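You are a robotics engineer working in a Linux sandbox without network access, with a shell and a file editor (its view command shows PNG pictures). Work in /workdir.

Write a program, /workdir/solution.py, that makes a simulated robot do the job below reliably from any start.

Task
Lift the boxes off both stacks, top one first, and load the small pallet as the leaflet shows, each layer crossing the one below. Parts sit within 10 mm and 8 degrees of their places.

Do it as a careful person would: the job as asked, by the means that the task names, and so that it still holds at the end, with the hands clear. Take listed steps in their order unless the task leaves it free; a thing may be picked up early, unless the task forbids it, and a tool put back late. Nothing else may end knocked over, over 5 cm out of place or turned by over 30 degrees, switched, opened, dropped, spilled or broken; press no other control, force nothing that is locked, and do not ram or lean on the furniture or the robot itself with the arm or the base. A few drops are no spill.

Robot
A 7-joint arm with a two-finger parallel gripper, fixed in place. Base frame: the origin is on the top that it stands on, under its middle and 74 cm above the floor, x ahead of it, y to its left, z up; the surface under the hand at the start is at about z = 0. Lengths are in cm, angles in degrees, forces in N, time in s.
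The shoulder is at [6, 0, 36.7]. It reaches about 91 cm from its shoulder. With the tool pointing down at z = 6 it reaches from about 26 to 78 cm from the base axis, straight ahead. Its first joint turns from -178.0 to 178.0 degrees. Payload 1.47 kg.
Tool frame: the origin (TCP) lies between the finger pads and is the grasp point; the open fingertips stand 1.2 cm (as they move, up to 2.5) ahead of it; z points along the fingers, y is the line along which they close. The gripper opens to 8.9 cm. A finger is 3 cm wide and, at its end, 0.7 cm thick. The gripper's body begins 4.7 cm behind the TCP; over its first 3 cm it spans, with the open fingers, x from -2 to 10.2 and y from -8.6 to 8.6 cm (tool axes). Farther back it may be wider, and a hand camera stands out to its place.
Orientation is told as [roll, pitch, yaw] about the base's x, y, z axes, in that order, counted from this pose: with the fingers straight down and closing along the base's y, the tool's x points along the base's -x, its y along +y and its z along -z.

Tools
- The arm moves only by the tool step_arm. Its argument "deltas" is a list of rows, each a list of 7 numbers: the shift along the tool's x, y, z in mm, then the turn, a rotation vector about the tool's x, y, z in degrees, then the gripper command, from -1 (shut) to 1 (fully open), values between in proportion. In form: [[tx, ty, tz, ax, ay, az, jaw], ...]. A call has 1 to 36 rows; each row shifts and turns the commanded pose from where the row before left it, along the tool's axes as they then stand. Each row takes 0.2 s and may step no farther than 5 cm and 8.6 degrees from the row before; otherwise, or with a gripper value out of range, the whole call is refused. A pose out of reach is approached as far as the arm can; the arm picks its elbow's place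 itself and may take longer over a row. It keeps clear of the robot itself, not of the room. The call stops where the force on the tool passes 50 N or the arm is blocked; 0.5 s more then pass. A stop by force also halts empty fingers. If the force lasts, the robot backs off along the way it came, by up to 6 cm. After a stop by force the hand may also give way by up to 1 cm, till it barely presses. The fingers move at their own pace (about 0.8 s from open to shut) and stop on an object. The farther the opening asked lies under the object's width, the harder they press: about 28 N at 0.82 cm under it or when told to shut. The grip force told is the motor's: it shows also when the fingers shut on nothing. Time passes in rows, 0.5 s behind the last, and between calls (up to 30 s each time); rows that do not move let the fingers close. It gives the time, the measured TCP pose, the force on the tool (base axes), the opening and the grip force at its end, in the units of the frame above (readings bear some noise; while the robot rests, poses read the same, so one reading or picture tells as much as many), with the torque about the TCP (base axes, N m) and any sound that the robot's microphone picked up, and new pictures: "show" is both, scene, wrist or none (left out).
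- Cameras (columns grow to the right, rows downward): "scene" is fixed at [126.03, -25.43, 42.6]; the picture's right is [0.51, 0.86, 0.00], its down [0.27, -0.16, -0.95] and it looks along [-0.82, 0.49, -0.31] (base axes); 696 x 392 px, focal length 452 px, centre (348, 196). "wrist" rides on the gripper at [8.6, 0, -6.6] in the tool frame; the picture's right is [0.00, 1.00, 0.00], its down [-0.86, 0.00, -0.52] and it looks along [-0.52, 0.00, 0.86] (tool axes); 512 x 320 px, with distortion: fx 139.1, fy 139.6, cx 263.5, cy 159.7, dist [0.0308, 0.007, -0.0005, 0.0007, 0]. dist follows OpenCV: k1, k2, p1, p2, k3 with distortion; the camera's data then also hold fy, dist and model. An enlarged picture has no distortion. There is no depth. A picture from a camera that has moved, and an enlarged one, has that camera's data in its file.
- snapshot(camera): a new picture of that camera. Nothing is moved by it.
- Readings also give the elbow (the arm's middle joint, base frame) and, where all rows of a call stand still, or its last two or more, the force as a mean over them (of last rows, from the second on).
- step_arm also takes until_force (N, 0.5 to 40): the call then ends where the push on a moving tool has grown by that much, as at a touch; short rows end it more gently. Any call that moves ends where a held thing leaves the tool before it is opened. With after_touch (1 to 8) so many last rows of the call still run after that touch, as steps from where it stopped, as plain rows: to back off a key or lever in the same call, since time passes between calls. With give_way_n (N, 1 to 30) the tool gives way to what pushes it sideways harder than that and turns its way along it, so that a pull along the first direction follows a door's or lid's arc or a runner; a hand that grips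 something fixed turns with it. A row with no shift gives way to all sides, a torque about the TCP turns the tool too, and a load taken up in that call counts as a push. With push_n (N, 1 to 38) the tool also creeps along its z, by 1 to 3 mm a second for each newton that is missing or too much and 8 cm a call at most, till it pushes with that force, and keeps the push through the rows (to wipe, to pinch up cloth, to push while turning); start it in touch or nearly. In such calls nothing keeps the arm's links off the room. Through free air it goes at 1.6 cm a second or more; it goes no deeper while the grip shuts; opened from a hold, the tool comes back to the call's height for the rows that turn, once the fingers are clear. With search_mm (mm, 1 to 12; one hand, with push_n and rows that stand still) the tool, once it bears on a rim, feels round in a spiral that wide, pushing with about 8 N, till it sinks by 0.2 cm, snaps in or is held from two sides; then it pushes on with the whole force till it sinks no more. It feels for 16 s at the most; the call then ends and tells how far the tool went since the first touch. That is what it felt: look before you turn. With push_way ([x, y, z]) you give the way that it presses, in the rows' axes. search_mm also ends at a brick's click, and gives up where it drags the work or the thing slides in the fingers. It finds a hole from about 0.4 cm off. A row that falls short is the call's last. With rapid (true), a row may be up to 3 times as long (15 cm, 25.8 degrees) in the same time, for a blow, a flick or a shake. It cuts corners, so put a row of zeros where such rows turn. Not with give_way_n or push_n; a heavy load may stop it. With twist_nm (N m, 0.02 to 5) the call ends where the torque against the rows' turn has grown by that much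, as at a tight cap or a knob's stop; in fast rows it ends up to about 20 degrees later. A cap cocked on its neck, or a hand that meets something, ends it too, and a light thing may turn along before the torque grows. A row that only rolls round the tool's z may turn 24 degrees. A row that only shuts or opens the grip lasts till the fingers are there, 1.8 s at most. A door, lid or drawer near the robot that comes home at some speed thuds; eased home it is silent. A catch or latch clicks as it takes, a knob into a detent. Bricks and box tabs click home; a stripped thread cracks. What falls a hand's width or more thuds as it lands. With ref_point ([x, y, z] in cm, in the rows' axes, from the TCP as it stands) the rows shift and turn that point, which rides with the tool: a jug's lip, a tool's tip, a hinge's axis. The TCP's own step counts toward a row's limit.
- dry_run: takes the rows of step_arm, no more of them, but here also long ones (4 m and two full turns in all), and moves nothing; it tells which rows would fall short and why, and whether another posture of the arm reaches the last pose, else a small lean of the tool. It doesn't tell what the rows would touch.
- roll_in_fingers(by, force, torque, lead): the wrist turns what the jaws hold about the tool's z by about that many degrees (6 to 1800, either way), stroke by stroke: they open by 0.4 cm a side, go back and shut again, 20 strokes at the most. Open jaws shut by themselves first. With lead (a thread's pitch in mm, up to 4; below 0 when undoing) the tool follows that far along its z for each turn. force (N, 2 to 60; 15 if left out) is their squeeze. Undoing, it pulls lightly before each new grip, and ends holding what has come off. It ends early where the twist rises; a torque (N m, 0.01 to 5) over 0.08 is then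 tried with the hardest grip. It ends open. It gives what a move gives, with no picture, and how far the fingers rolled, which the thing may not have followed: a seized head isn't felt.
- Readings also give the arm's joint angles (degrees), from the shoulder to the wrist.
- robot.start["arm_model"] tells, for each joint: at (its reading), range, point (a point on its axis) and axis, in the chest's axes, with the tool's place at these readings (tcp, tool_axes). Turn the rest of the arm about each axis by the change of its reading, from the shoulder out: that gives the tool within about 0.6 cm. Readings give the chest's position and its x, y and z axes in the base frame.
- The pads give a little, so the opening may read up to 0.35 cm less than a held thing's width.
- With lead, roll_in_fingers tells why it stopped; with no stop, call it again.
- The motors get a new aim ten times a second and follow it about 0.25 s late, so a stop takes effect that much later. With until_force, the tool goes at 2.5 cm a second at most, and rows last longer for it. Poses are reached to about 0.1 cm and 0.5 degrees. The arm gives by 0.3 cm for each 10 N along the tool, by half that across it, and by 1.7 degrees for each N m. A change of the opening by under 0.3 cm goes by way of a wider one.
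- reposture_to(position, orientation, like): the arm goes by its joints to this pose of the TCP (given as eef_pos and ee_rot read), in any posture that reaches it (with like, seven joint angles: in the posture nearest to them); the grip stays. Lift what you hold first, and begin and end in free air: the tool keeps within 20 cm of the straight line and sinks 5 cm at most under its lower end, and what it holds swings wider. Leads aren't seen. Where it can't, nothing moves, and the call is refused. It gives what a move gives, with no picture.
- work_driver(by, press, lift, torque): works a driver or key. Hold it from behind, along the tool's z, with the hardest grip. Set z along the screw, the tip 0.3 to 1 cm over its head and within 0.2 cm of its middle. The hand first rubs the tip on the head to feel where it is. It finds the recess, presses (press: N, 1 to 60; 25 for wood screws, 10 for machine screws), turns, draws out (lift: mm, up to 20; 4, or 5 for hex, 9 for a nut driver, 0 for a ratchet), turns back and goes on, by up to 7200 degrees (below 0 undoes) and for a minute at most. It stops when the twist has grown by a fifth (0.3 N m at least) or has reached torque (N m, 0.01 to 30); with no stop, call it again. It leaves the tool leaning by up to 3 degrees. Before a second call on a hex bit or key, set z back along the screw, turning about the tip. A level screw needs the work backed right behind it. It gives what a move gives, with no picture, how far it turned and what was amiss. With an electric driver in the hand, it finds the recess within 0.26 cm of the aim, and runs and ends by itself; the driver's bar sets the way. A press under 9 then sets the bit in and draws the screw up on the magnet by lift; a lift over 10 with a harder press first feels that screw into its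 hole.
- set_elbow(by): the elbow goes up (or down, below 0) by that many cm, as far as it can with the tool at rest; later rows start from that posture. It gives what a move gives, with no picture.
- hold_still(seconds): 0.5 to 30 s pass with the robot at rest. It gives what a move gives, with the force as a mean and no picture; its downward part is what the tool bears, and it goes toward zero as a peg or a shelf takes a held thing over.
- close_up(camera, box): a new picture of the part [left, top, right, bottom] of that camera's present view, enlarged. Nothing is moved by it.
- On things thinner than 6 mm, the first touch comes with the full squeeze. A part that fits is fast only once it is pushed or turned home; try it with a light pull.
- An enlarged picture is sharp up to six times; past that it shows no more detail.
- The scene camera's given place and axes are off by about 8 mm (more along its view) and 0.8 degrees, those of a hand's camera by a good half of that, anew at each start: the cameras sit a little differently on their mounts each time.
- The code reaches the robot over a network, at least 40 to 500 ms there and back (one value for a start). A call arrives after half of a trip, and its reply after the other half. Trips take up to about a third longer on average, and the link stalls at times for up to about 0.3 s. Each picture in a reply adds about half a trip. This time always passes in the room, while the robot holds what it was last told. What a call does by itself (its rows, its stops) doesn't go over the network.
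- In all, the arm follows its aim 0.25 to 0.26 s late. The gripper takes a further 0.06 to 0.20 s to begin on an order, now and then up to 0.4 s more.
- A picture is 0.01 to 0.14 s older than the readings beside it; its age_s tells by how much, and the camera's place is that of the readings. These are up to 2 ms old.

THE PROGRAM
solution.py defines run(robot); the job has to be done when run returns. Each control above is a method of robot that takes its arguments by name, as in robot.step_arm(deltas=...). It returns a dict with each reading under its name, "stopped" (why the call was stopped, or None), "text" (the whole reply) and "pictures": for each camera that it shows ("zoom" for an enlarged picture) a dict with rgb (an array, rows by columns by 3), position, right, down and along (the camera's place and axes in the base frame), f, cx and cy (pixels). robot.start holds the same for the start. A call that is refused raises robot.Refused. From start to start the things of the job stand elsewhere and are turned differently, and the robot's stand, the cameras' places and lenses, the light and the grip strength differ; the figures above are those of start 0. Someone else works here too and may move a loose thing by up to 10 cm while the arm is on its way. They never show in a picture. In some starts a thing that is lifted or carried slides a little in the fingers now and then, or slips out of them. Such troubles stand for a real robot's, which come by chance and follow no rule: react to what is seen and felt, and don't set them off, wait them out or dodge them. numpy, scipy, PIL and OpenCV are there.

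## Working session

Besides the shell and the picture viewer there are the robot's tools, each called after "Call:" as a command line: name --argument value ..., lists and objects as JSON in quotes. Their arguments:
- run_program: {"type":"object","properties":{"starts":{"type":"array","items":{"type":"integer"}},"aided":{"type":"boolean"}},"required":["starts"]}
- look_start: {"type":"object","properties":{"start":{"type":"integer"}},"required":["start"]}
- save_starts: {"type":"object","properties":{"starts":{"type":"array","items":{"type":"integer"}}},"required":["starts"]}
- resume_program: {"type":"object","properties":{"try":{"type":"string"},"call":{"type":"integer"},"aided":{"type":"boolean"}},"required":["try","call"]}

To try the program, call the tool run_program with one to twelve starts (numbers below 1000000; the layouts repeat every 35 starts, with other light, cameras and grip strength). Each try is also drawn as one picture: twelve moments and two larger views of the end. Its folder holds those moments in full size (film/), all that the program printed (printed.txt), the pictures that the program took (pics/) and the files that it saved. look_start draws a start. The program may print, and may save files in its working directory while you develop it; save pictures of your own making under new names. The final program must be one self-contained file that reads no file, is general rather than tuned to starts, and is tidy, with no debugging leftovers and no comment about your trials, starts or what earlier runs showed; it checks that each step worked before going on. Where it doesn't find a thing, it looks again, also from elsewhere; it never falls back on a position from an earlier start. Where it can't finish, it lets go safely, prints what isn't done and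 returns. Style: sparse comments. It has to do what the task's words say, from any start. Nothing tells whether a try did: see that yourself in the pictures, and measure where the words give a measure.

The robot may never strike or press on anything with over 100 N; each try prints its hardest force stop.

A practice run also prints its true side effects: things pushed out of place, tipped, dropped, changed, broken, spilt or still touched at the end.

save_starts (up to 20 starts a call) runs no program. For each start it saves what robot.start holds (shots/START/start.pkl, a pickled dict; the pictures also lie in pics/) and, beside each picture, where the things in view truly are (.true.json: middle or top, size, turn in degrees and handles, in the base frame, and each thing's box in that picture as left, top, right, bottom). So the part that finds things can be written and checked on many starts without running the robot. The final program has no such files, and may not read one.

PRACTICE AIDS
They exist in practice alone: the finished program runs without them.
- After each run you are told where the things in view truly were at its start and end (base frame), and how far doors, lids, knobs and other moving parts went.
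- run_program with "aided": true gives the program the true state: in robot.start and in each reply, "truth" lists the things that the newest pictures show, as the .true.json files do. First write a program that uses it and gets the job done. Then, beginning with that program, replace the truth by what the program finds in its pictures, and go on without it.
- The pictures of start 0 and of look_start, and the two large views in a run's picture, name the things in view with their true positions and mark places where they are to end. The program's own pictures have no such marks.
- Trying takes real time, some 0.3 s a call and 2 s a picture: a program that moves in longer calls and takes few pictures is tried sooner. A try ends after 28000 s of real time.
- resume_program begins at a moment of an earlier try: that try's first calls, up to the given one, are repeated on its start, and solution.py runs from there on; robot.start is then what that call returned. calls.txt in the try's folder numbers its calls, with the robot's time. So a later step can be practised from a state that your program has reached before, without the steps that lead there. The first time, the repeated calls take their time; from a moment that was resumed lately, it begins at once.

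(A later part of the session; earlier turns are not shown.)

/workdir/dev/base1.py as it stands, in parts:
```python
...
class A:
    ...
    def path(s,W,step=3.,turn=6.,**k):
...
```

```bash
cd /workdir && sed -n 420,760p solution.py
```

```text
        if not fits.any():
            return which[:0], np.zeros((0, 1, 7))
        trail, miss = self.model.follow(q[fits], routes[fits])
        return which[fits][miss < 0.15], trail[miss < 0.15]

    def way_is_clear(self, spheres, *postures):
        """Out of a tight spot, and into one, the gaps may be as small as they are there."""
        trail = np.vstack([np.linspace(a, b, 25) for a, b in zip(postures, postures[1:])])
        gaps = self.model.ease(trail[:, None], self.room, spheres)
        gone = np.cumsum(np.abs(np.diff(trail, axis=0, prepend=trail[:1])).max(1))
        allowed = np.minimum(gaps[0] + gone / 20, gaps[-1] + (gone[-1] - gone) / 20) - 0.5
        return (gaps > np.minimum(1, allowed)).all()

    def swing(self, q, depth=2):
        """Goes by the joints to that posture, in stages if the way is bowed. Tells whether the arm got there."""
        poses = self.model.forward(np.linspace(self.joints[0], q, 9))[0]
        goal, way = poses[-1], poses[:, :3, 3]
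        bow = way - np.linspace(way[0], way[-1], 9)
        if depth == 0 or (bow[:, 2].min() > -4 and np.linalg.norm(bow, axis=1).max() < 18):
            angles = Rotation.from_matrix((goal @ DOWN)[:3, :3]).as_euler('xyz', degrees=True)
            with contextlib.suppress(self.robot.Refused):
                self.reading = self.robot.reposture_to(position=way[-1].tolist(), orientation=angles.tolist(),
                                                       like=q.tolist())
                self.aim = self.pose if self.reading['stopped'] else goal
                if self.reading['stopped']:
                    raise Trouble(f"a change of posture ended short ({self.reading['stopped']})")
                return True
        return depth > 0 and self.swing((self.joints[0] + q) / 2, depth - 1) and self.swing(q, depth - 1)

    def travel(self, q):
        """Takes the empty hand over everything to that posture. Tells whether there was a clear way."""
        goal, hand = self.model.forward(q[None])[0][0], hand_spheres(OPEN)
        for lift, detour, extra in itertools.product((True, False), (False, True), (4, 10, 18, 26)):
            height, here = self.room.skyline() + extra, self.joints[0]
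            if lift:
                here = self.model.approach(self.joints, self.at_height(self.aim, height)[None], 15)[0][0]
            there = self.model.approach(q[None], self.at_height(goal, height)[None], 15)[0][0]
            aloft = (here + there) / 2 * (1, 0, 0, 0, 0, 0, 1) + (0, -5, 0, 85, 0, 60, 0)
            stages = [aloft, there] if detour else [there]
            if (self.way_is_clear(hand[BEHIND_PADS], self.joints[0], here, *stages, q)
                    and self.way_is_clear(hand + (0, 0, 0, 2.5), here, *stages)):
                if lift and self.aim[2, 3] < height - 0.5 and not self.move(self.at_height(self.aim, height)):
                    continue
                return all(map(self.swing, stages)) and (steps_needed(self.aim, goal, 0.3, 1) < 1 or self.move(goal))
        return False


# ---------------------------------------------------------------- pictures

# Logarithms of red and of blue over green, and how far they spread.
TINTS = {'table': (-0.30, 0.19, 0.085), 'pallet': (0.07, -0.17, 0.11), 'wide': (0.07, -0.31, 0.11),
         'leaflet': (0.0, -0.05, 0.11), 'brown': (0.23, -0.40, 0.13), 'white': (0.0, -0.03, 0.11),
         'green': (-0.57, -0.35, 0.22)}
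ANY = np.eye(6)   # the ways in which a thing may be off
FLAT, HELD = ANY[[0, 1, 5]], ANY[[0, 2, 4, 1]]


def tint_of(colours):
    logs = np.log(colours + 4)
    return logs[..., ::2] - logs[..., 1:2]


def mean_of_seen(values, unseen):
    return (np.nansum(values, 0) + 0.01 * unseen) / (np.isfinite(values).sum(0) + 0.01)


def rim(block, spacing=1.0):
    """Points along the edges of the upper face: their outward normals, their tangents and the side they are on.

    Where an end face is turned to the camera, its two flanks stand in for the faint edge above it.
    """
    def along(half):
        return np.linspace(0.6 - half, half - 0.6, int(2 * half / spacing) + 1)

    a, b, c = block.half
    boards = [(x, 1.6) for x in np.linspace(-8.4, 8.4, 5)] if block.kind == 'pallet' else [(0, a)]
    rows = []
    for (middle, half), sign in itertools.product(boards, (-1, 1)):
        rows += [(middle + x, sign * b, c, 0, sign, 0, 1, 0, 0, sign + 2) for x in along(half)]
        if sign == block.end_seen:
            rows += [(sign * a, y * b, z, 0, y, 0, 0, 0, 1, sign + 1) for z in along(c)[1:] for y in (-1, 1)]
        else:
            rows += [(middle + sign * half, y, c, sign, 0, 0, 0, 1, 0, sign + 1) for y in along(b)]
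    return np.split(np.array(rows), (3, 6, 9), axis=1)


def frame_of(block):
    """Points along all twelve edges, each with the normals of the two faces that meet there."""
    rows, axes = [], [np.roll(np.eye(3), i, 0) for i in range(3)]
    for (along, first, second), a, b in itertools.product(axes, (-1, 1), (-1, 1)):
        shares = np.linspace(-1, 1, 2 * int(along @ block.half / 1.2) + 3)[1::2]
        rows += [((share * along + a * first + b * second) * block.half, a * first, b * second) for share in shares]
    return np.swapaxes(rows, 0, 1)


def contrast(a, b):
    return np.linalg.norm(a - b, axis=-1) / (np.linalg.norm(a, axis=-1) + 20)


class Camera:
    """What is learnt about the hand's camera: how it sits on its mount, and its colour cast."""

    def __init__(self):
        self.mount, self.cast = np.eye(4), np.zeros(2)

    def balance(self, image):
        """Takes the cast from the blue table top."""
        tints = tint_of(image[image[..., 2] > 50])
        blue = tints[tints[:, 1] - tints[:, 0] > 0.28]
        if len(blue) > 2000:
            self.cast = np.median(blue, 0) - TINTS['table'][:2]

    def likeness(self, colours, kind):
        """Near white, colours may be washed out."""
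        *tint, spread = TINTS[kind]
        seen, glare = tint_of(colours) - self.cast, np.clip(colours.max(-1, keepdims=True) / 40 - 4.4, 0, 1)
        off = np.min([np.linalg.norm(seen * (1 + boost * glare) - tint, axis=-1) for boost in (0, 0.4, 0.9)], 0)
        lit = np.clip(colours[..., 1] / (40 if kind in ('white', 'leaflet') else 15) - 1, 0, 1)
        return lit / (1 + (off / spread) ** 4 / 4)


class View:
    """A picture of the hand's camera. What the hand hides, or what lies outside, is not a number."""

    def __init__(self, picture, camera, tool, opening):
        self.camera, self.f = camera, picture['f']
        self.image = cv2.GaussianBlur(np.asarray(picture['rgb'], np.float32), (0, 0), 0.6)
        self.middle = np.array([picture['cx'], picture['cy']])
        self.nominal = shift(*picture['position'])
        self.nominal[:3, :3] = np.transpose([picture[axis] for axis in ('right', 'down', 'along')])
        hand = [(shift(0, 0, -9), (4.6, 14, 9))]
        for side in (-1, 1) if opening > 7.5 else ():
            hand += [(shift(0, side * (opening / 2 + 0.7), tip_ahead(opening) - 2.5), (3.4, 1.8, 5.6)),
                     (shift(0, side * (opening / 2 + 2.6), -4.6), (3, 4.4, 5))]
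        for pose, size in hand:
            self.image[Block('hand', inv(self.pose) @ tool @ pose, size).hides(np.zeros(3), self.rays)] = np.nan

    @property
    def rays(self):
        return plane(*(np.arange(n) - c for n, c in zip(self.image.shape[1::-1], self.middle)), self.f)

    @property
    def pose(self):
        return self.nominal @ self.camera.mount

    def pixels(self, points):
        local = (points - self.pose[:3, 3]) @ self.pose[:3, :3]
        return self.f * local[..., :2] / np.maximum(local[..., 2:], 1e-3) + self.middle

    def sample(self, image, points):
        pixels = np.clip(self.pixels(points), -9, 9999).astype(np.float32)
        return cv2.remap(image, pixels, None, cv2.INTER_LINEAR, borderValue=(np.nan,) * 3)

    def colours(self, points):
        return self.sample(self.image, points)

    def hidden(self, points, blocks):
        return np.any([block.hides(self.pose[:3, 3], points) for block in [TRUNK, *blocks]], 0)

    def likeness(self, points, kind, blocks):
        return np.where(self.hidden(points, blocks), np.nan, self.camera.likeness(self.colours(points), kind))

    def blueness(self, points, blocks):
        """Only the table is blue, and it stays so in the shade."""
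        tints = tint_of(self.colours(points)) - self.camera.cast
        return np.where(self.hidden(points, blocks), np.nan, tints[..., 1])

    def rim(self, block, poses, spacing):
        """The wide box is plain all over: of a side that is turned to the camera, the lower edge shows best."""
        points, normals, tangents, _ = rim(block, spacing)
        if block.kind == 'wide' and block.half[0] == block.half[1]:
            shown = ((apply(inv(poses), self.pose[None, :3, 3]) - points) * normals).sum(-1, keepdims=True) > 0
            points = points - shown * block.half * (0, 0, 2)
        return points, normals, tangents

    def marks(self, block, poses, margin, spacing=1.0):
        """For each pose and each point of the rim: is the right colour inside and another outside?"""
        points, normals, _ = self.rim(block, poses, spacing)
        inner, outer = (self.colours(apply(poses, points + way * margin * normals)) for way in (-1, 1))
        return self.camera.likeness(inner, block.kind) * np.minimum(contrast(inner, outer) / 0.16, 1)

    def clues(self, kind, others):
        """How much each pixel speaks for a plain face of such a box, and how much for a printed one.

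        Its colour counts for less where a known thing may show the same; print is all that is new on the table.
        """
        far = apply(self.pose, self.rays)
        alike = [block for block in others if block.kind == 'leaflet'
                 or np.linalg.norm(np.subtract(TINTS.get(block.kind, 9), TINTS[kind])) < 0.2]
        plain = self.camera.likeness(self.image, kind) * (1 - 0.45 * self.hidden(far, alike))
        return np.dstack([plain, np.maximum(plain, 0.8 * (self.blueness(far, others) < 0.05))]).astype(np.float32)

    def outline(self, block, poses, margin, others, clues):
        """How well the block's outline shows at each of the poses."""
        points, first, second = frame_of(block)
        rays = apply(inv(poses), self.pose[None, :3, 3]) - points
        first_shows, second_shows = ((rays * normal).sum(-1) > 0 for normal in (first, second))
        deep, inner, outer = (apply(poses, points + out * (first + second)) for out in (-1.2, -margin, margin))
        plain, printed = np.moveaxis(self.sample(clues, deep) + self.sample(clues, inner), -1, 0) / 2
        marks = np.where(np.where(first_shows, first[:, 2], second[:, 2]), plain, printed)
        marks *= np.minimum(contrast(self.colours(inner), self.colours(outer)) / 0.25, 1)
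        marks[np.isnan(marks) | (margin < 0.4 and self.hidden(outer, others))] = 0.45
        return np.average(marks, 1, (first_shows != second_shows) + 1e-9)

    def printing(self, box, others):
        """What speaks for a carton lying this way up.

        Its top is taped, its bottom is plain, and its sides have letters and a band at the foot.
        """
        merit = 0
        for side in SIDES if box.kind in LAYERS else ():
            face = Block(box.kind, box.pose @ inv(side), np.abs(side[:3, :3]) @ box.half * 2)
            xs, ys = (np.arange(0.2 - half, half, 0.2) for half in face.half[:2])
            points = apply(face.pose, plane(xs, ys, face.half[2]))
            ray = self.pose[:3, 3] - points.mean((0, 1))
            colours = np.where(self.hidden(points, others)[..., None], np.nan, self.colours(points))
            weight = np.clip(ray @ face.pose[:3, 2] / np.linalg.norm(ray) - 0.25, 0, 0.4) * np.isfinite(colours).mean()
            if weight < 0.05:
                continue
            foreign = contrast(np.nanmedian(colours, (0, 1)), colours)
            grain = mean_of_seen(contrast(colours[5:-5, 5:-7], colours[5:-5, 7:-5]).ravel(), 0.045)
            heights = (points - box.centre) @ box.pose[:3, 2]
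            foot, head = (mean_of_seen(foreign[np.abs(heights - z) < 0.25], 0) for z in (-1.75, 1.75))
            shades = np.log(np.where(colours.max(-1) < 240, colours.sum(-1) + 10, np.nan))
            tape = np.nan_to_num(np.tanh((shades[[4, -5]].mean(0) - shades[11:16].mean(0)) / 0.02 - 2.2)).mean()
            merit += weight * (np.tanh(grain / 0.03 - 1.5) * (1 - 2 * abs(side[2, 2])) + np.tanh((foot - head) / 0.15)
                               + 3 * min(0, side[2, 2] * tape))
        return merit

    def edges(self, block, reach, others):
        """Where the rim is seen: its points, their pixels, and the weighted directions across it."""
        points, normals, tangents = self.rim(block, block.pose, 0.5)
        steps = np.arange(-reach - 0.3, reach + 0.31, 0.04)
        across = apply(block.pose, points[:, None] + steps[:, None] * normals[:, None])
        colours = self.colours(across)
        seen = np.isfinite(colours[..., 0]).cumprod(1).sum(1)
        usable = (seen > len(steps) / 2 + 3) & ~self.hidden(across[:, 0], others)
        last_seen = np.minimum(np.arange(len(steps)), seen[:, None] - 1)
        colours = np.nan_to_num(np.take_along_axis(colours, last_seen[..., None], 1))
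        own = colours[:, :5].mean(1, keepdims=True)
        slope = np.linalg.norm(ndimage.gaussian_filter1d(colours, 1.5, axis=1, order=1, mode='nearest'), axis=-1)
        slope /= np.linalg.norm(own, axis=-1) + 20
        foreign = np.linalg.norm(colours - own, axis=-1) / (np.linalg.norm(colours, axis=-1) + 20)
        passed = np.pad(np.maximum.accumulate(foreign, 1), ((0, 0), (5, 0)))[:, :-5]
        peaks = (slope == ndimage.maximum_filter1d(slope, 5, axis=1)) & (np.abs(steps) < reach)
        merit = peaks * np.sqrt(slope) * np.exp(-passed / 0.15 - (steps / reach) ** 2 / 2)
        best, like = (np.arange(len(points)), merit.argmax(1)), self.camera.likeness(own[:, 0], block.kind)
        weights = usable * peaks[best] * np.minimum(slope[best] / 0.012, 1) * like
        along = self.pixels(apply(block.pose, points + 0.1 * tangents)) - self.pixels(apply(block.pose, points))
        along /= np.linalg.norm(along, axis=1, keepdims=True) + 1e-9
        keep = weights > 0.1
        return points[keep], self.pixels(across[best])[keep], (along[:, ::-1] * (1, -1) * weights[:, None])[keep]


def match(block, poses, views, margin, spacing=1.0):
    """How well the block's upper face shows at each of the poses."""
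    marks = mean_of_seen([view.marks(block, poses, margin, spacing) for view in views], 0.3)
    by_side = np.array([marks[:, rim(block, spacing)[3][:, 0] == side].mean(1) for side in range(4)])
    return (2 * marks.mean(1) + by_side.mean(0) + by_side.min(0)) / 4


def support(block, views, others):
    """The share of its rim that shows where it should; what no view can see counts half."""
    points = apply(block.pose, rim(block)[0])
    marks = np.array([np.where(view.hidden(points, others), np.nan, view.marks(block, block.pose[None], 0.3)[0])
                      for view in views])
    return mean_of_seen(marks, 0.5).mean()


def adjust(blocks, seen, ways=FLAT, camera=None):
    """Moves the blocks, and the camera on its mount if one is given, till their rims lie on the edges seen."""
    poses, mount = [block.pose for block in blocks], camera and camera.mount

    def misses(change):
        for block, pose, own in zip(blocks, poses, change.reshape(-1, len(ways))):
            block.pose = pose @ nudge(own @ ways)
        if camera:
            camera.mount = mount @ nudge(change[-6:])
        return np.concatenate([((view.pixels(apply(block.pose, points)) - pixels) * square).sum(1)
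                               for view, block, points, pixels, square in seen] + [0.3 * change])

    pixels_per_cm = np.mean([view.f / np.linalg.norm(view.pose[:3, 3] - block.centre) for view, block, *_ in seen])
    start = np.zeros(len(ways) * len(blocks) + 6 * bool(camera))
    misses(optimize.least_squares(misses, start, loss='cauchy', f_scale=max(0.1 * pixels_per_cm, 0.5), max_nfev=25).x)


def refine(block, views, others, ways):
    for reach in (0.5, 0.35, 0.3):
        adjust([block], [(view, block, *view.edges(block, reach, others)) for view in views], ways)
    return support(block, views, others)


def locate(block, views, others, spans=(1.5, 1.5, 8), ways=FLAT):
    """Looks for the block about its pose and moves it there. Tells how well it shows."""
    tries = np.array(list(itertools.product(*(np.linspace(-span, span, 11) for span in spans))))
    scores = match(block, block.pose @ nudge(tries @ ways[:3]), views, 0.3, block.half[1] / 4)
    near = (np.abs(tries - tries[scores.argmax()]) <= 0.5 * np.array(spans)).all(1)
    block.pose = block.pose @ nudge(np.average(tries, 0, near * np.exp((scores - scores.max()) / 0.02)) @ ways[:3])
    return refine(block, views, others, ways)


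def way_up(block, views, others):
    return 0.02 * block.pose[2, 2] + 0.2 * np.mean([view.printing(block, others) for view in views])


def best_of(fits):
    return max(fits, key=lambda fit: fit[0])


def scan(shape, views, others, allowed):
    """Things like the shape, at its height and slant but anywhere on the table, each with how well it shows."""
    step = 1.5 if shape.kind == 'leaflet' else 0.5
    face = apply(shape.pose, shape.half[None] * (0, 0, 1))[0]
    grid = plane(np.arange(-45, 100, step), np.arange(-90, 90, step), face[2])
    share = mean_of_seen([view.likeness(grid, shape.kind, others) for view in views], 0.3)
    share = ndimage.uniform_filter(share, int(1.3 * shape.half[1] / step))
    spots, share = grid[allowed(grid)], share[allowed(grid)]
    spots = spots[share > np.clip(share.max(initial=0) - 0.3, 0.4, 0.55)]
    if not len(spots):
        return []
    poses, upright = nudge(np.pad(spots, ((0, 0), (0, 3)))), shift(*-face) @ shape.pose
    turns = [turn('z', yaw) @ upright for yaw in range(0, 360 if tilt_of(upright) > 1 else 180, 4)]
    scores = np.array([match(shape, poses @ turned, views, 0.9 * step, shape.half[1] / 2.5) for turned in turns])
    best, found = scores.max(0), []
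    while best.max() > 0.45 and len(found) < 6:
        i = best.argmax()
        block = Block(shape.kind, poses[i] @ turns[scores[:, i].argmax()], 2 * shape.half)
        best[block.distance(spots) < 0.1 + 2 * step] = 0
        ways = np.array([np.kron(np.eye(2), upright[:3, :3].T) @ way for way in FLAT])
        found.append((locate(block, views, others, (2 * step, 2 * step, 4), ways), block))
    return sorted(found, key=lambda entry: -entry[0])


def hunt(box, views, room, point, span):
    """Looks about the point for a box that may lie any way up. Gives how well it shows, and its likeliest pose."""
    def merit(poses, margin):
        gap = room.distance(apply(poses, frame_of(box)[0]), [box]).min(1)
        sunk = np.maximum(0, 2 - room.distance(apply(poses, box.skin((3, 1, 1)) * (0.6, 0, 0)), [box]).min(1))
        slant = np.sqrt(np.abs(1 - np.square(poses[:, 2, :3]).max(1)))
        return (np.mean([view.outline(box, poses, margin, others, clues[view]) for view in views], 0)
                - 0.04 * np.minimum(np.abs(gap), 3) - 0.1 * sunk - 0.3 * np.minimum(slant, 0.15))
```

```bash
cd /workdir && sed -n 1090,1609p solution.py | cut -c1-130 | head -n 330
```

```text
        depths = np.arange(2.6 - 1.5 * abs(np.sin(np.radians(skew))), 1.3, -0.1)
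        holds = np.array([shift(depth - 9.5) @ turn('z', skew) @ shift(-tip_ahead(5)) @ turn('y', 90) @ turn('z', roll)
                          for depth in depths])
        lower_tip = np.array([[x, -np.sign(roll) * 3.2, tip_ahead(5), 0] for x in (-1.5, 0, 1.5)])
        fits = np.minimum(room.clearance(source @ holds, lower_tip, [box]) + 0.3,
                          room.clearance(source @ holds, hand[BEHIND_PADS])) > 0.7
        if not fits.any():
            continue
        depth, hold = depths[fits][0], holds[fits][0]
        laden = np.vstack([hand[BEHIND_PADS], np.pad(apply(inv(hold), box.skin((5, 5, 2))), ((0, 0), (0, 1)))])
        for heading, tilt in itertools.product(range(0, 360, 90), (24, 33, 42)):
            move = WideMove(source, hold, place @ turn('z', heading), tilt)
            route = move.route
            if arm.model.spare_reach(np.array(route)).min() < 0.5:
                continue
            gap = min(room.clearance(line(*route[:2]), hand).min(),
                      room.clearance(line(*route[1:4]), hand[BEHIND_PADS], [box]).min(),
                      room.clearance(line(*route[3:6], count=7), laden, [box, *room.of_kind('pallet')]).min(),
                      room.clearance(line(*route[5:]), hand[BEHIND_PADS], [box]).min())
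            if gap > 0.5:
                choices.append((2 * min(gap, 2) + 2 * depth - abs(skew) / 30 - tilt / 15, route, move))
    return best_first(arm, sorted(choices, key=lambda choice: -choice[0])[:60], [box], sideways=True)


def plan_sliding(arm, room, box, pushes):
    """Ways to slide a box: the wide one with the flanks of the fingers, a carton with their tips on its top.

    A push is told by its merit, the place where the touched point is to end (x leads the way) and its length.
    """
    openings, leans, choices = (OPEN, 6, 3.5) if box.kind == 'wide' else (3.5,), (0, 20, 40, 52, 60), []
    for (merit, point, length), opening, lean, flip in itertools.product(pushes, openings, leans, (0, 180)):
        hand, depth = hand_spheres(opening), 3.4 - lean / 28 if box.kind == 'wide' else 0
        end = point @ turn('y', lean) @ shift(-1.5, 0, tip_ahead(opening) - depth) @ turn('z', flip) @ DOWN
        start = shift(*(-(length + 1 - lean / 120) * point[:3, 0])) @ end
        route = [arm.at_height(start, room.skyline() + 4), shift(z=4) @ start, start, end]
        gap = min(room.clearance(line(*route), hand, [box]).min(),
                  room.clearance(line(*route[:3]), hand[BEHIND_PADS]).min())
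        if gap > 0.6 and arm.model.spare_reach(np.array(route)).min() > 0.3:
            choices.append((merit + min(gap, 2) + opening / 2 - lean / 20, route, (opening, *route[1:])))
    return best_first(arm, choices, [box], hand_spheres(OPEN)[HOUSING])


def plan_centring(arm, room, box, place):
    """The wide box is pushed on the side that sticks out most."""
    pushes = []
    for side in range(0, 360, 90):
        frame = place @ turn('z', side)
        seen = inv(frame) @ box.pose
        excess = 4.8 * abs(np.sin(np.radians(wrap(yaw_of(seen), 90)))) - seen[0, 3]
        pushes += [(10 * excess, frame @ shift(-9.5, seen[1, 3], 2.5), excess)] * int(excess > 0.25)
    return plan_sliding(arm, room, box, pushes)


def plan_dragging(arm, room, box):
    """A carton on the table is drawn to where the hand has more room or more reach."""
    def gap(way, height=2.6):
        return room.distance(apply(box.pose, box.skin((9, 5, 3))) * (1, 1, 0) + way + (0, 0, height), [box]).min()

    def comfort(way):
        return gap(way) + min(gap(way, 12), 9) / 2 - max(0, abs(radius(box.centre + way) - 52) - 20)

    pushes = []
    for heading, length in itertools.product(range(0, 360, 30), (3, 5, 8, 12)):
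        frame = shift(*box.centre[:2], box.top) @ turn('z', yaw_of(box.pose) + heading)
        way = length * frame[:3, 0]
        gain, narrowest = comfort(way) - comfort(0) - length / 10, min(gap(way * i / 6) for i in range(7))
        if gain > 0.5 and narrowest > min(gap(0) - 0.2, 0.5) and room.table.distance(box.centre + way) < -10:
            pushes += [(gain - 2 * ahead, frame @ shift(ahead + length), length) for ahead in (0, 1, 2, 4)
                       if box.distance((frame @ shift(ahead + 1, 0, -1))[:3, 3]) < 0]
    return plan_sliding(arm, room, box, sorted(pushes, key=lambda push: -push[0])[:50]) if box.top < 6 else []


def slots(pallet, kind):
    if kind == 'wide':
        return [pallet.pose @ shift(z=4.05)]
    corner = shift(LAYERS[kind] * (5.6 + GAP) / 2, (13 + GAP) / 2, 4.15 + 4.8 * ORDER.index(kind))
    return [pallet.pose @ turn('z', angle) @ corner for angle in range(0, 360, 90)]


def misfit(box, place):
    """Up to 1 counts as well placed."""
    angle = wrap(yaw_of(box.pose) - yaw_of(place), 90 if box.kind == 'wide' else 180)
    return max(np.linalg.norm(box.centre - place[:3, 3]) / 0.45, abs(angle) / 3.5, tilt_of(box.pose) / 6)


class Grip:
    """A way to take a carton that has this side up: off its middle, pitched along it, rolled across it."""

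    def __init__(self, side, offset, flip, pitch, roll):
        self.frame, self.offset, self.roll, self.hand = inv(side), offset, roll, np.sign(roll) or 1
        self.length, self.breadth, self.height = np.abs(side[:3, :3]) @ CARTON
        self.lean = turn('y', pitch) @ turn('z', flip) @ DOWN
        deepest, slope = 4.2 - 1.5 * np.sin(np.radians(abs(pitch))), np.radians(abs(roll))
        self.overlap = min(3.2, deepest * np.cos(slope) - self.breadth * np.sin(slope))
        weak = max(0, 2.4 - self.overlap)
        self.cost = abs(offset) * (0.5 + 2 * weak) + (pitch / 25) ** 2 + abs(pitch) / 30 + abs(roll) / 3 + 3 * weak
        self.slant, self.opening = (pitch, roll), np.clip(self.width(roll) + 1.7, RELEASE, OPEN)
        self.pads = hand_spheres(self.opening)[PADS]
        self.take, self.hold = self.pose(roll), self.pose(0)
        self.lifted = shift(*(self.frame[:3, 1:3] @ (-roll / 16, 2.5))) @ self.take

    def width(self, roll):
        return (self.breadth + self.overlap * np.sin(np.radians(abs(roll)))) / np.cos(np.radians(roll))

    def pose(self, roll):
        """The tool in the carton's frame. A carton taken aslant swings flat about its upper edge."""
        width = self.width(roll)
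        return (self.frame @ shift(self.offset, self.hand * self.breadth / 2, self.height / 2) @ turn('x', roll)
                @ shift(0, -self.hand * width / 2, -self.overlap) @ self.lean @ shift(z=-tip_ahead(width)))

    def held(self, opening):
        rolls = np.linspace(0, abs(self.roll), 9)
        return self.pose(self.hand * np.interp(opening + 0.05, self.width(rolls), rolls))

    def suits(self, box):
        """It has to bear the carton's torque, and the camera has to see an upright carton's top."""
        farthest = min(5.4 * self.overlap / WEIGHTS[box.kind], self.length / 2 - 1.5)
        return (self.overlap > 0.55 and abs(self.offset) < farthest
                and (box.tumbled or apply(self.hold, CAMERA)[0, 2] > 4.4))


@functools.cache
def grips_for(side):
    ways = itertools.product((0, 90) if side > 3 else (0,), either_way(1.8, 3, 4.5), (0, 180),
                             either_way(15, 30, 45), either_way(8, 14, 19, 23, 26, 29, 32))
    return [Grip(turn('z', across) @ SIDES[side], *way) for across, *way in ways]


def carry_height(room, box, start, end):
    """How high the middle of the carton has to pass over what lies along its way."""
    way = np.array([(*point, z) for point in np.linspace(start[:2, 3], end[:2, 3], 16) for z in range(2, 28, 4)])
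    near = [block.top for block in room.blocks(box) if block.top < 35 and block.distance(way).min() < 9]
    return max(max(near, default=0) + (9.5 if box.tumbled else 4.9), start[2, 3] + 2.5, end[2, 3] + 2.5)


def plan_carton(arm, room, box, places):
    """Ways to bring the carton to one of the places, the best first: the grip, the place and the first posture."""
    if not places:
        return []
    sides = np.flatnonzero(SIDES[:, 2, :3] @ box.pose[2, :3] > 0.55) if box.tumbled else [0]
    grips = [grip for side in sides for grip in grips_for(side) if grip.suits(box)]
    takes, holds = box.pose @ np.array([grip.take for grip in grips]), np.array([grip.hold for grip in grips])
    hand = hand_spheres(OPEN)

    def strain(poses, backs, pads):
        but = [box] + [thing for thing in room.things if thing.top < poses[0, 2, 3] - 1 and not box.tumbled]
        held = [] if poses is takes else [box]
        gap = np.min([np.minimum(room.clearance(poses @ shift(z=-back), pads, but) + 0.4,
                                 room.clearance(poses @ shift(z=-back), hand[BEHIND_PADS], held))
                      for back in backs], 0)
        spare = arm.model.spare_reach(poses)
        return np.where((gap > 0.6) & (spare > 0.3) & (poses[:, 2, 2] < -0.4),
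                        3 * np.maximum(0, 1.5 - gap) + np.maximum(0, 2 - spare) + np.maximum(0, spare - 42), np.inf)

    ends = [place @ turn('z', end) for place in places for end in (0, 180)]
    twists = [abs(wrap(yaw_of(end) - bearing(end[:3, 3]) - yaw_of(box.pose) + bearing(box.centre))) for end in ends]
    inboard = takes[:, :3, 0] @ turn('z', bearing(box.centre))[:3, 0] < -0.5
    costs = np.array([strain(end @ holds, [0], hand_spheres(RELEASE)[PADS]) + twist / 120
                      + (radius(box.centre) > FAR) * radius(end[:3, 3]) / 4 for end, twist in zip(ends, twists)])
    costs += strain(takes, [0, 4, 8], np.array([grip.pads for grip in grips]))
    costs += [grip.cost + 3 * box.balked.count(grip.slant) for grip in grips] + inboard
    costs[costs > np.sort(costs, axis=0)[1]] = np.inf
    order = np.argsort(costs, axis=None)[:min(np.isfinite(costs).sum(), 400)]
    found = []
    for first in range(0, len(order), 25):
        batch, routes = list(zip(*np.unravel_index(order[first:first + 25], costs.shape))), []
        if found and found[0][0] < costs[batch[0]] + 0.5:
            break
        for e, g in batch:
            take, put, height = takes[g], ends[e] @ holds[g], carry_height(room, box, box.pose, ends[e])
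            routes.append([arm.at_height(take @ shift(z=-8.5), room.skyline() + 4), take @ shift(z=-8.5), take,
                           arm.at_height(take, take[2, 3] + height - box.centre[2]),
                           shift(z=height - ends[e][2, 3]) @ put, put, put @ shift(z=-8)])
        which, trails = arm.options(routes)
        for i, trail, ease in zip(which, trails, arm.model.ease(trails, room, hand[HOUSING], [box])):
            e, g = batch[i]
            if ease > 0.3:
                cost = costs[e, g] + 2 * max(0, 2.5 - ease) + np.abs(trail[:, [2, 6]]).max(0).sum() / 300
                found.append((cost, (grips[g], ends[e]), trail[0]))
        found.sort(key=lambda entry: entry[0])
    return [entry[1:] for entry in found]


def plan_setting_down(arm, room, box):
    """Ways to set a carton on the open table: upright, else on end where it can be righted next, else as it lies."""
    def rests(side):
        rise = shift(z=np.abs(side[2, :3]) @ box.half - box.half[2])
        return [place @ rise @ turn('z', angle) @ side for place in places for angle in range(0, 360, 90)]

    places, home = room.open_places(box), box.pose
    plans = plan_carton(arm, room, box, rests(SIDES[0]))
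    if plans or not box.tumbled:
        return plans
    for on_end in rests(SIDES[4]):
        plans = plan_carton(arm, room, box, [on_end])
        box.pose = on_end
        leads_on = plans and plan_carton(arm, room, box, rests(SIDES[0]))
        box.pose = home
        if leads_on:
            return plans
    as_it_lies = SIDES[(SIDES[:, 2, :3] @ home[2, :3]).argmax()]
    elsewhere = [pose for pose in rests(as_it_lies) if box.distance(pose[:3, 3]) > 5]
    return plan_carton(arm, room, box, elsewhere[:8]) or plan_carton(arm, room, box, elsewhere[8:])


# ---------------------------------------------------------------- the job

class Job:
    def __init__(self, robot):
        self.room = Room()
        self.arm = Arm(robot, self.room)
        self.eye = Eye(self.arm, self.room)
        self.undone, self.tries = list(ORDER), collections.Counter()

    @property
    def pallet(self):
        return self.room.of_kind('pallet')[0]

    def work(self):
        self.eye.survey()
        source = self.load_wide()
        self.undone.remove('wide')
        self.eye.uncover(source)
        for kind in LAYERS:
            self.load_layer(kind)
            self.undone.remove(kind)

    def begin(self, plans):
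        """Takes the hand to the start of the best plan that it can get to."""
        for plan, posture in plans:
            if self.arm.travel(posture):
                return plan
        raise Trouble('the arm has no way to get at a box')

    def let_go(self):
        """Sets down what the hand may hold, draws it back and opens it."""
        arm = self.arm
        if arm.holds(4.8):
            arm.move(shift(z=3 - arm.aim[2, 3]) @ arm.aim, step=0.5, until_force=3)
            arm.grip(RELEASE)
        arm.move(arm.aim @ shift(z=-6), step=1.5, until_force=15)
        arm.grip(OPEN)

    def load_wide(self):
        """Gives the place that the wide box came from."""
        (box,), (place,) = self.room.of_kind('wide'), slots(self.pallet, 'wide')
        source = box.centre
        for attempt in range(9):
            try:
                if box.top > 12:
                    self.carry_wide(box, place)
                else:
                    self.push(plan_centring(self.arm, self.room, box, place))
            except Trouble:
                self.let_go()
            self.eye.recover(box)
            if misfit(box, place) < 1 + attempt / 7:
                return source
            source = box.centre if box.top > 12 else source
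        raise Trouble('the wide box does not lie at its place')

    def carry_wide(self, box, place):
        arm = self.arm
        move = self.begin(plan_wide(arm, self.room, box, place))
        arm.go(move.before)
        arm.settle(move.before)
        face = self.eye.face('wide', move.source @ move.FACE, FLANK)
        if face is None or steps_needed(face, move.source @ move.FACE, 1, 5) > 1:
            raise Trouble('the wide box is not where it was')
        arm.go(move.take, step=1, until_force=8)
        arm.grip(0)
        arm.go(shift(z=1.5) @ move.take, step=0.5)
        arm.go(raised(move.take, 25), step=2.5)
        self.feel_wide(move)
        arm.go(shift(z=12) @ move.land, step=2.5)
        box.pose = move.place
        self.feel_wide(move)
        arm.go(shift(z=2.5) @ move.land, step=2.5)
        arm.move(shift(z=-2) @ move.land, step=0.3, until_force=1.5)
        arm.grip(5.6)
        openings = list(np.linspace(5.6, OPEN, 9)[1:])
        arm.play([move.opened(arm.aim, opening, 5.6) for opening in openings], openings)
        *arc, out = move.lowering(arm.aim)
        arm.move(*arc, step=0.7, until_force=6)
        arm.go(out, step=0.6)
        arm.go(raised(out, 22))

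    def feel_wide(self, move):
        """Finds out how the wide box sits in the fingers."""
        if not self.arm.holds(5):
            raise Trouble('the wide box is not in the hand')
        expected = self.arm.pose @ inv(move.hold) @ move.FACE
        face = self.eye.face('wide', expected, FLANK)
        if face is not None and steps_needed(face, expected, 1.2, 4) > 1:
            move.hold = move.FACE @ inv(face) @ self.arm.pose

    def push(self, plans):
        arm = self.arm
        arm.jaw, above, start, end = self.begin(plans)
        arm.go(above, above, step=2)
        arm.go(start, step=1, until_force=5)
        arm.settle(start)
        arm.go(end, end, step=0.4, until_force=12)
        arm.go(shift(z=4) @ between(end, start, 0.5), step=1)

    def load_layer(self, kind):
        setbacks = 0
        for _ in range(24):
            try:
                if not self.advance(kind):
                    return
            except Trouble:
                setbacks += 1
                if setbacks > 2:
                    raise
                self.let_go()
        raise Trouble(f'the {kind} boxes do not sit at their places')

    def advance(self, kind):
        """Takes the next step toward a layer, or mends the one below. Tells whether there was one left to take."""
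        self.draw_in()
        if not self.tasks(kind):
            self.inspect(self.room.of_kind(kind))
        below = ORDER[ORDER.index(kind) - 1]
        mending = [task for task in self.tasks(below) if not self.room.covered(task[0])] if below in LAYERS else []
        tasks = mending + self.tasks(kind)
        box, plans = self.choose(tasks)
        if plans:
            self.tries[box] += min(misfit(box, slot) for slot in slots(self.pallet, box.kind)) < 4
            self.bring(box, plans)
```

```bash
cd /workdir && sed -n 1420,1609p solution.py
```

```text
        elif tasks:
            self.free(tasks)
        return bool(tasks)

    def choose(self, tasks):
        """The first carton that can go to a place, or else one that can be set down to be gripped anew."""
        for (box, places), direct in [(task, direct) for direct in (True, False) for task in tasks]:
            if direct and not box.tumbled:
                plans = plan_carton(self.arm, self.room, box, places)
            else:
                plans = plan_setting_down(self.arm, self.room, box)
            if plans:
                return box, plans
        return None, []

    def bring(self, box, plans):
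        arm, (grip, place) = self.arm, self.begin(plans)
        try:
            (self.turn_carton if box.tumbled else self.carry_carton)(box, grip, place)
        except Trouble:
            fell = arm.jaw == 0 and not arm.holds(4.8)
            if arm.jaw == 0 and np.linalg.norm((arm.pose[:3, 3] - box.centre)[:2]) > 9:
                box.pose = shift(*arm.pose[:2, 3], box.centre[2]) @ turn('z', yaw_of(box.pose))
            self.let_go()
            self.eye.recover(box)
            self.look_over(box, fell)

    def look_over(self, stray, fell):
        """A carton that went astray may have knocked its neighbours; one that fell, also what bears them."""
        (wide,), (place,) = self.room.of_kind('wide'), slots(self.pallet, 'wide')
        loaded = [box for box in self.room.after(wide) if self.pallet.distance(box.centre * (1, 1, 0)) < 3]
        shown = [box for box in loaded if not self.room.covered(box) and (fell or box.kind == stray.kind)]
        self.inspect([box for box in shown if box is not stray])
        for _ in range(3 if fell and len(loaded) < 5 else 0):
            askew = self.eye.check(wide, least=0.7) and misfit(wide, place) > 1.4
            plans = plan_centring(self.arm, self.room, wide, place) if askew else []
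            if not plans:
                return
            self.push(plans)
            self.inspect(shown)

    def set_aside(self, box):
        """Moves a carton whose turn is yet to come to the open table. Tells whether there was a way."""
        plans = [] if self.room.covered(box) else plan_setting_down(self.arm, self.room, box)
        if plans:
            self.bring(box, plans)
        return bool(plans)

    def drag(self, box):
        """Draws a carton to a better spot by its top. Tells whether there was a way."""
        arm, plans = self.arm, plan_dragging(self.arm, self.room, box)
        if not plans:
            return False
        arm.jaw, above, start, end = self.begin(plans)
        if arm.move(above, above, step=2) and not arm.move(shift(z=-1) @ start, step=0.3, until_force=2):
            arm.move(end @ inv(start) @ arm.aim, step=0.3, push_n=3 + 1.5 * WEIGHTS[box.kind],
                     push_way=(-start[2, :3]).tolist())
            box.pose = end @ inv(start) @ box.pose
        arm.move(shift(z=4) @ arm.aim, step=1)
        self.eye.recover(box)
        return True

    def draw_in(self):
        """A carton that lies far out on the table is brought nearer, before the load grows into the arm's way."""
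        for box in self.room.things:
            for _ in range(3):
                far = box.kind in LAYERS and box.top < 6 and radius(box.centre) > FAR and not self.room.covered(box)
                if not (far and (self.drag(box) or self.set_aside(box))):
                    break

    def free(self, tasks):
        """Drags a carton that the hand can't take, or else clears away one that stands close to it."""
        if any(self.drag(box) for box, _ in tasks):
            return
        for box, _ in tasks:
            for other in sorted(self.room.after(box), key=lambda other: other.distance(box.centre)):
                if other.distance(box.centre) < 18 and (self.set_aside(other) or self.drag(other)):
                    return
        self.eye.recover(tasks[0][0])
        raise Trouble('the hand has no way to get at a box')

    def tasks(self, kind):
        """The cartons that have yet to be moved, the most urgent first, each with the places open to it."""
        loose, free, crooked = self.room.of_kind(kind), [], []
        for place in slots(self.pallet, kind):
            box = min(self.room.of_kind(kind), key=lambda box: misfit(box, place))
            if misfit(box, place) > 6:
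                free.append(place)
                continue
            loose.remove(box)
            if misfit(box, place) > 1 + 0.25 * self.tries[box]:
                crooked.append((box, [place]))
        loose.sort(key=lambda box: min(np.linalg.norm((box.centre - self.pallet.centre)[:2]), 90 - radius(box.centre)))
        tasks = crooked + [(box, free) for box in loose]
        return sorted(tasks, key=lambda task: (self.room.covered(task[0]), tilt_of(task[0].pose) < 5))

    def inspect(self, boxes):
        if not boxes:
            return
        views = self.eye.look_down(np.append(self.pallet.centre[:2], max(box.top for box in boxes)), 22)
        for box in boxes:
            if not (views and self.eye.confirm(box, views)):
                self.eye.recover(box)

    def carry_carton(self, box, grip, place):
        arm, planned = self.arm, box.pose
        self.hover(box, grip)
        trusted, self.eye.just_found = self.eye.just_found is box, None
        if not (self.eye.confirm(box, [self.eye.look()]) or trusted):
            raise Trouble('the carton is not where it was')
        if steps_needed(planned, box.pose, 0.8, 4) > 1:
            return
        height = self.pick(box, grip, place)
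        hold = self.feel_carton(box, grip.held(arm.opening), anywhere=True)
        outward, source = (place - self.pallet.pose)[:2, 3], box.pose
        for goal, margin in ((place, 0.45), (place, 1.5), (source, 0)):
            arm.go(raised(goal, height) @ hold)
            box.pose = goal
            hold = self.feel_carton(box, hold)
            if self.lay(goal @ hold, shift(*(margin * outward / np.linalg.norm(outward)))):
                break
            arm.go(raised(arm.aim, height + hold[2, 3]), step=1.5)
        if goal is source or not self.eye.confirm(box, [self.eye.look()]):
            raise Trouble('the carton did not get to its place')

    def turn_carton(self, box, grip, place):
        arm = self.arm
        self.hover(box, grip)
        height = self.pick(box, grip, place)
        put = place @ grip.held(arm.opening)
        arm.go(shift(z=height - place[2, 3]) @ put, step=2)
        box.pose = place
        arm.move(shift(z=-2) @ put, step=0.5, until_force=2.5)
        arm.grip(RELEASE)
        arm.go(arm.aim @ shift(z=-8), step=1.5)
        self.eye.recover(box)

    def hover(self, box, grip):
        self.arm.jaw = OPEN if tilt_of(box.pose) > 1 else grip.opening
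        self.arm.go(box.pose @ grip.take @ shift(z=-8.5))

    def pick(self, box, grip, place):
        """Grips the carton and lifts it. Gives the height at which its middle is to pass."""
        arm, take, height = self.arm, box.pose @ grip.take, carry_height(self.room, box, box.pose, place) + 2
        arm.go(take @ shift(z=-6))
        if not arm.move(take, step=1.2, until_force=8):
            box.balked.append(grip.slant)
            raise Trouble('the hand met something on its way to a carton')
        arm.settle(take)
        arm.grip(0)
        if not arm.holds(grip.breadth):
            raise Trouble('the fingers did not get the carton')
        arm.go(box.pose @ grip.lifted, step=0.8)
        arm.go(arm.at_height(take, take[2, 3] + height - box.centre[2]), step=2.5)
        return height

    def feel_carton(self, box, hold, anywhere=False):
        """Finds out how the carton sits in the fingers."""
        if not self.arm.holds(5.6):
            raise Trouble('the carton is not in the hand')
        expected = self.arm.pose @ inv(hold)
        top = self.eye.face(box.kind, expected, LID, anywhere)
        return hold if top is None or steps_needed(top, expected, 0.35, 2.5) < 1 else inv(top) @ self.arm.pose

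    def lay(self, put, outside):
        """Comes down a little outside the place, slides in, and lets go once the carton is borne there."""
        arm, low = self.arm, shift(z=0.8) @ put
        arm.go(raised(outside @ low, arm.aim[2, 3]))
        if not arm.move(outside @ low, step=1, until_force=5):
            if arm.aim[2, 3] > low[2, 3] + 2.5:
                return False
            low = raised(low, arm.aim[2, 3] + 0.6)
        if not arm.move(low, step=0.5, until_force=12):
            return False
        arm.settle(low)
        if arm.move(shift(z=-3) @ arm.aim, step=0.25, until_force=2.5):
            return False
        arm.grip(RELEASE)
        arm.go(put @ shift(z=-8), step=2)
        return True


def run(robot):
    job = Job(robot)
    try:
        job.work()
    except (Trouble, robot.Refused) as trouble:
        job.let_go()
        print(f"Stopped: {trouble}. Not done: loading the {', '.join(job.undone)} boxes.")
    job.arm.move(job.arm.at_height(job.arm.aim, 36), until_force=15)
```

```bash
cd /workdir && cat > dev/sheet36.py <<'E'
import sys,glob,os
from PIL import Image, ImageDraw
d,lo,hi,out=sys.argv[1],int(sys.argv[2]),int(sys.argv[3]),sys.argv[4]
fs=sorted(glob.glob(d+'/pics/*_zoom.png'))
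fs=[f for f in fs if lo<=int(os.path.basename(f)[:3])<=hi]
W,H,C=256,160,7
S=Image.new('RGB',(W*C,H*((len(fs)+C-1)//C)))
for i,f in enumerate(fs):
    im=Image.open(f).convert('RGB').resize((W,H))
    ImageDraw.Draw(im).text((3,3),os.path.basename(f)[:3],fill=(255,0,0))
    S.paste(im,(W*(i%C),H*(i//C)))
S.save(out); print(len(fs),S.size)
E
for s in 383 374 379 382; do ls runs/036_start$s/pics/*_zoom.png | wc -l; ls runs/036_start$s/pics/*_zoom.png | tail -n1; done
python3 dev/sheet36.py runs/036_start383 80 480 tmp/s383a.png; cat runs/036_start383/pics/002_zoom.json | head -c 600
```

```text
126
runs/036_start383/pics/461_zoom.png
101
runs/036_start374/pics/403_zoom.png
88
runs/036_start379/pics/391_zoom.png
90
runs/036_start382/pics/376_zoom.png
105 (1792, 2400)
{"position": [53.62, 1.93, 56.69], "right": [0.0407, -0.9992, 0.0002], "down": [-0.9591, -0.0391, 0.2805], "along": [-0.2802, -0.0115, -0.9598], "f": 146.2, "cx": 261.7, "cy": 159.4, "age_s": 0.045}
```

```bash
cd /workdir && python3 dev/sheet36.py runs/036_start383 40 190 tmp/s383a.png; python3 dev/sheet36.py runs/036_start383 191 330 tmp/s383b.png
```

```text
46 (1792, 1120)
38 (1792, 960)
```

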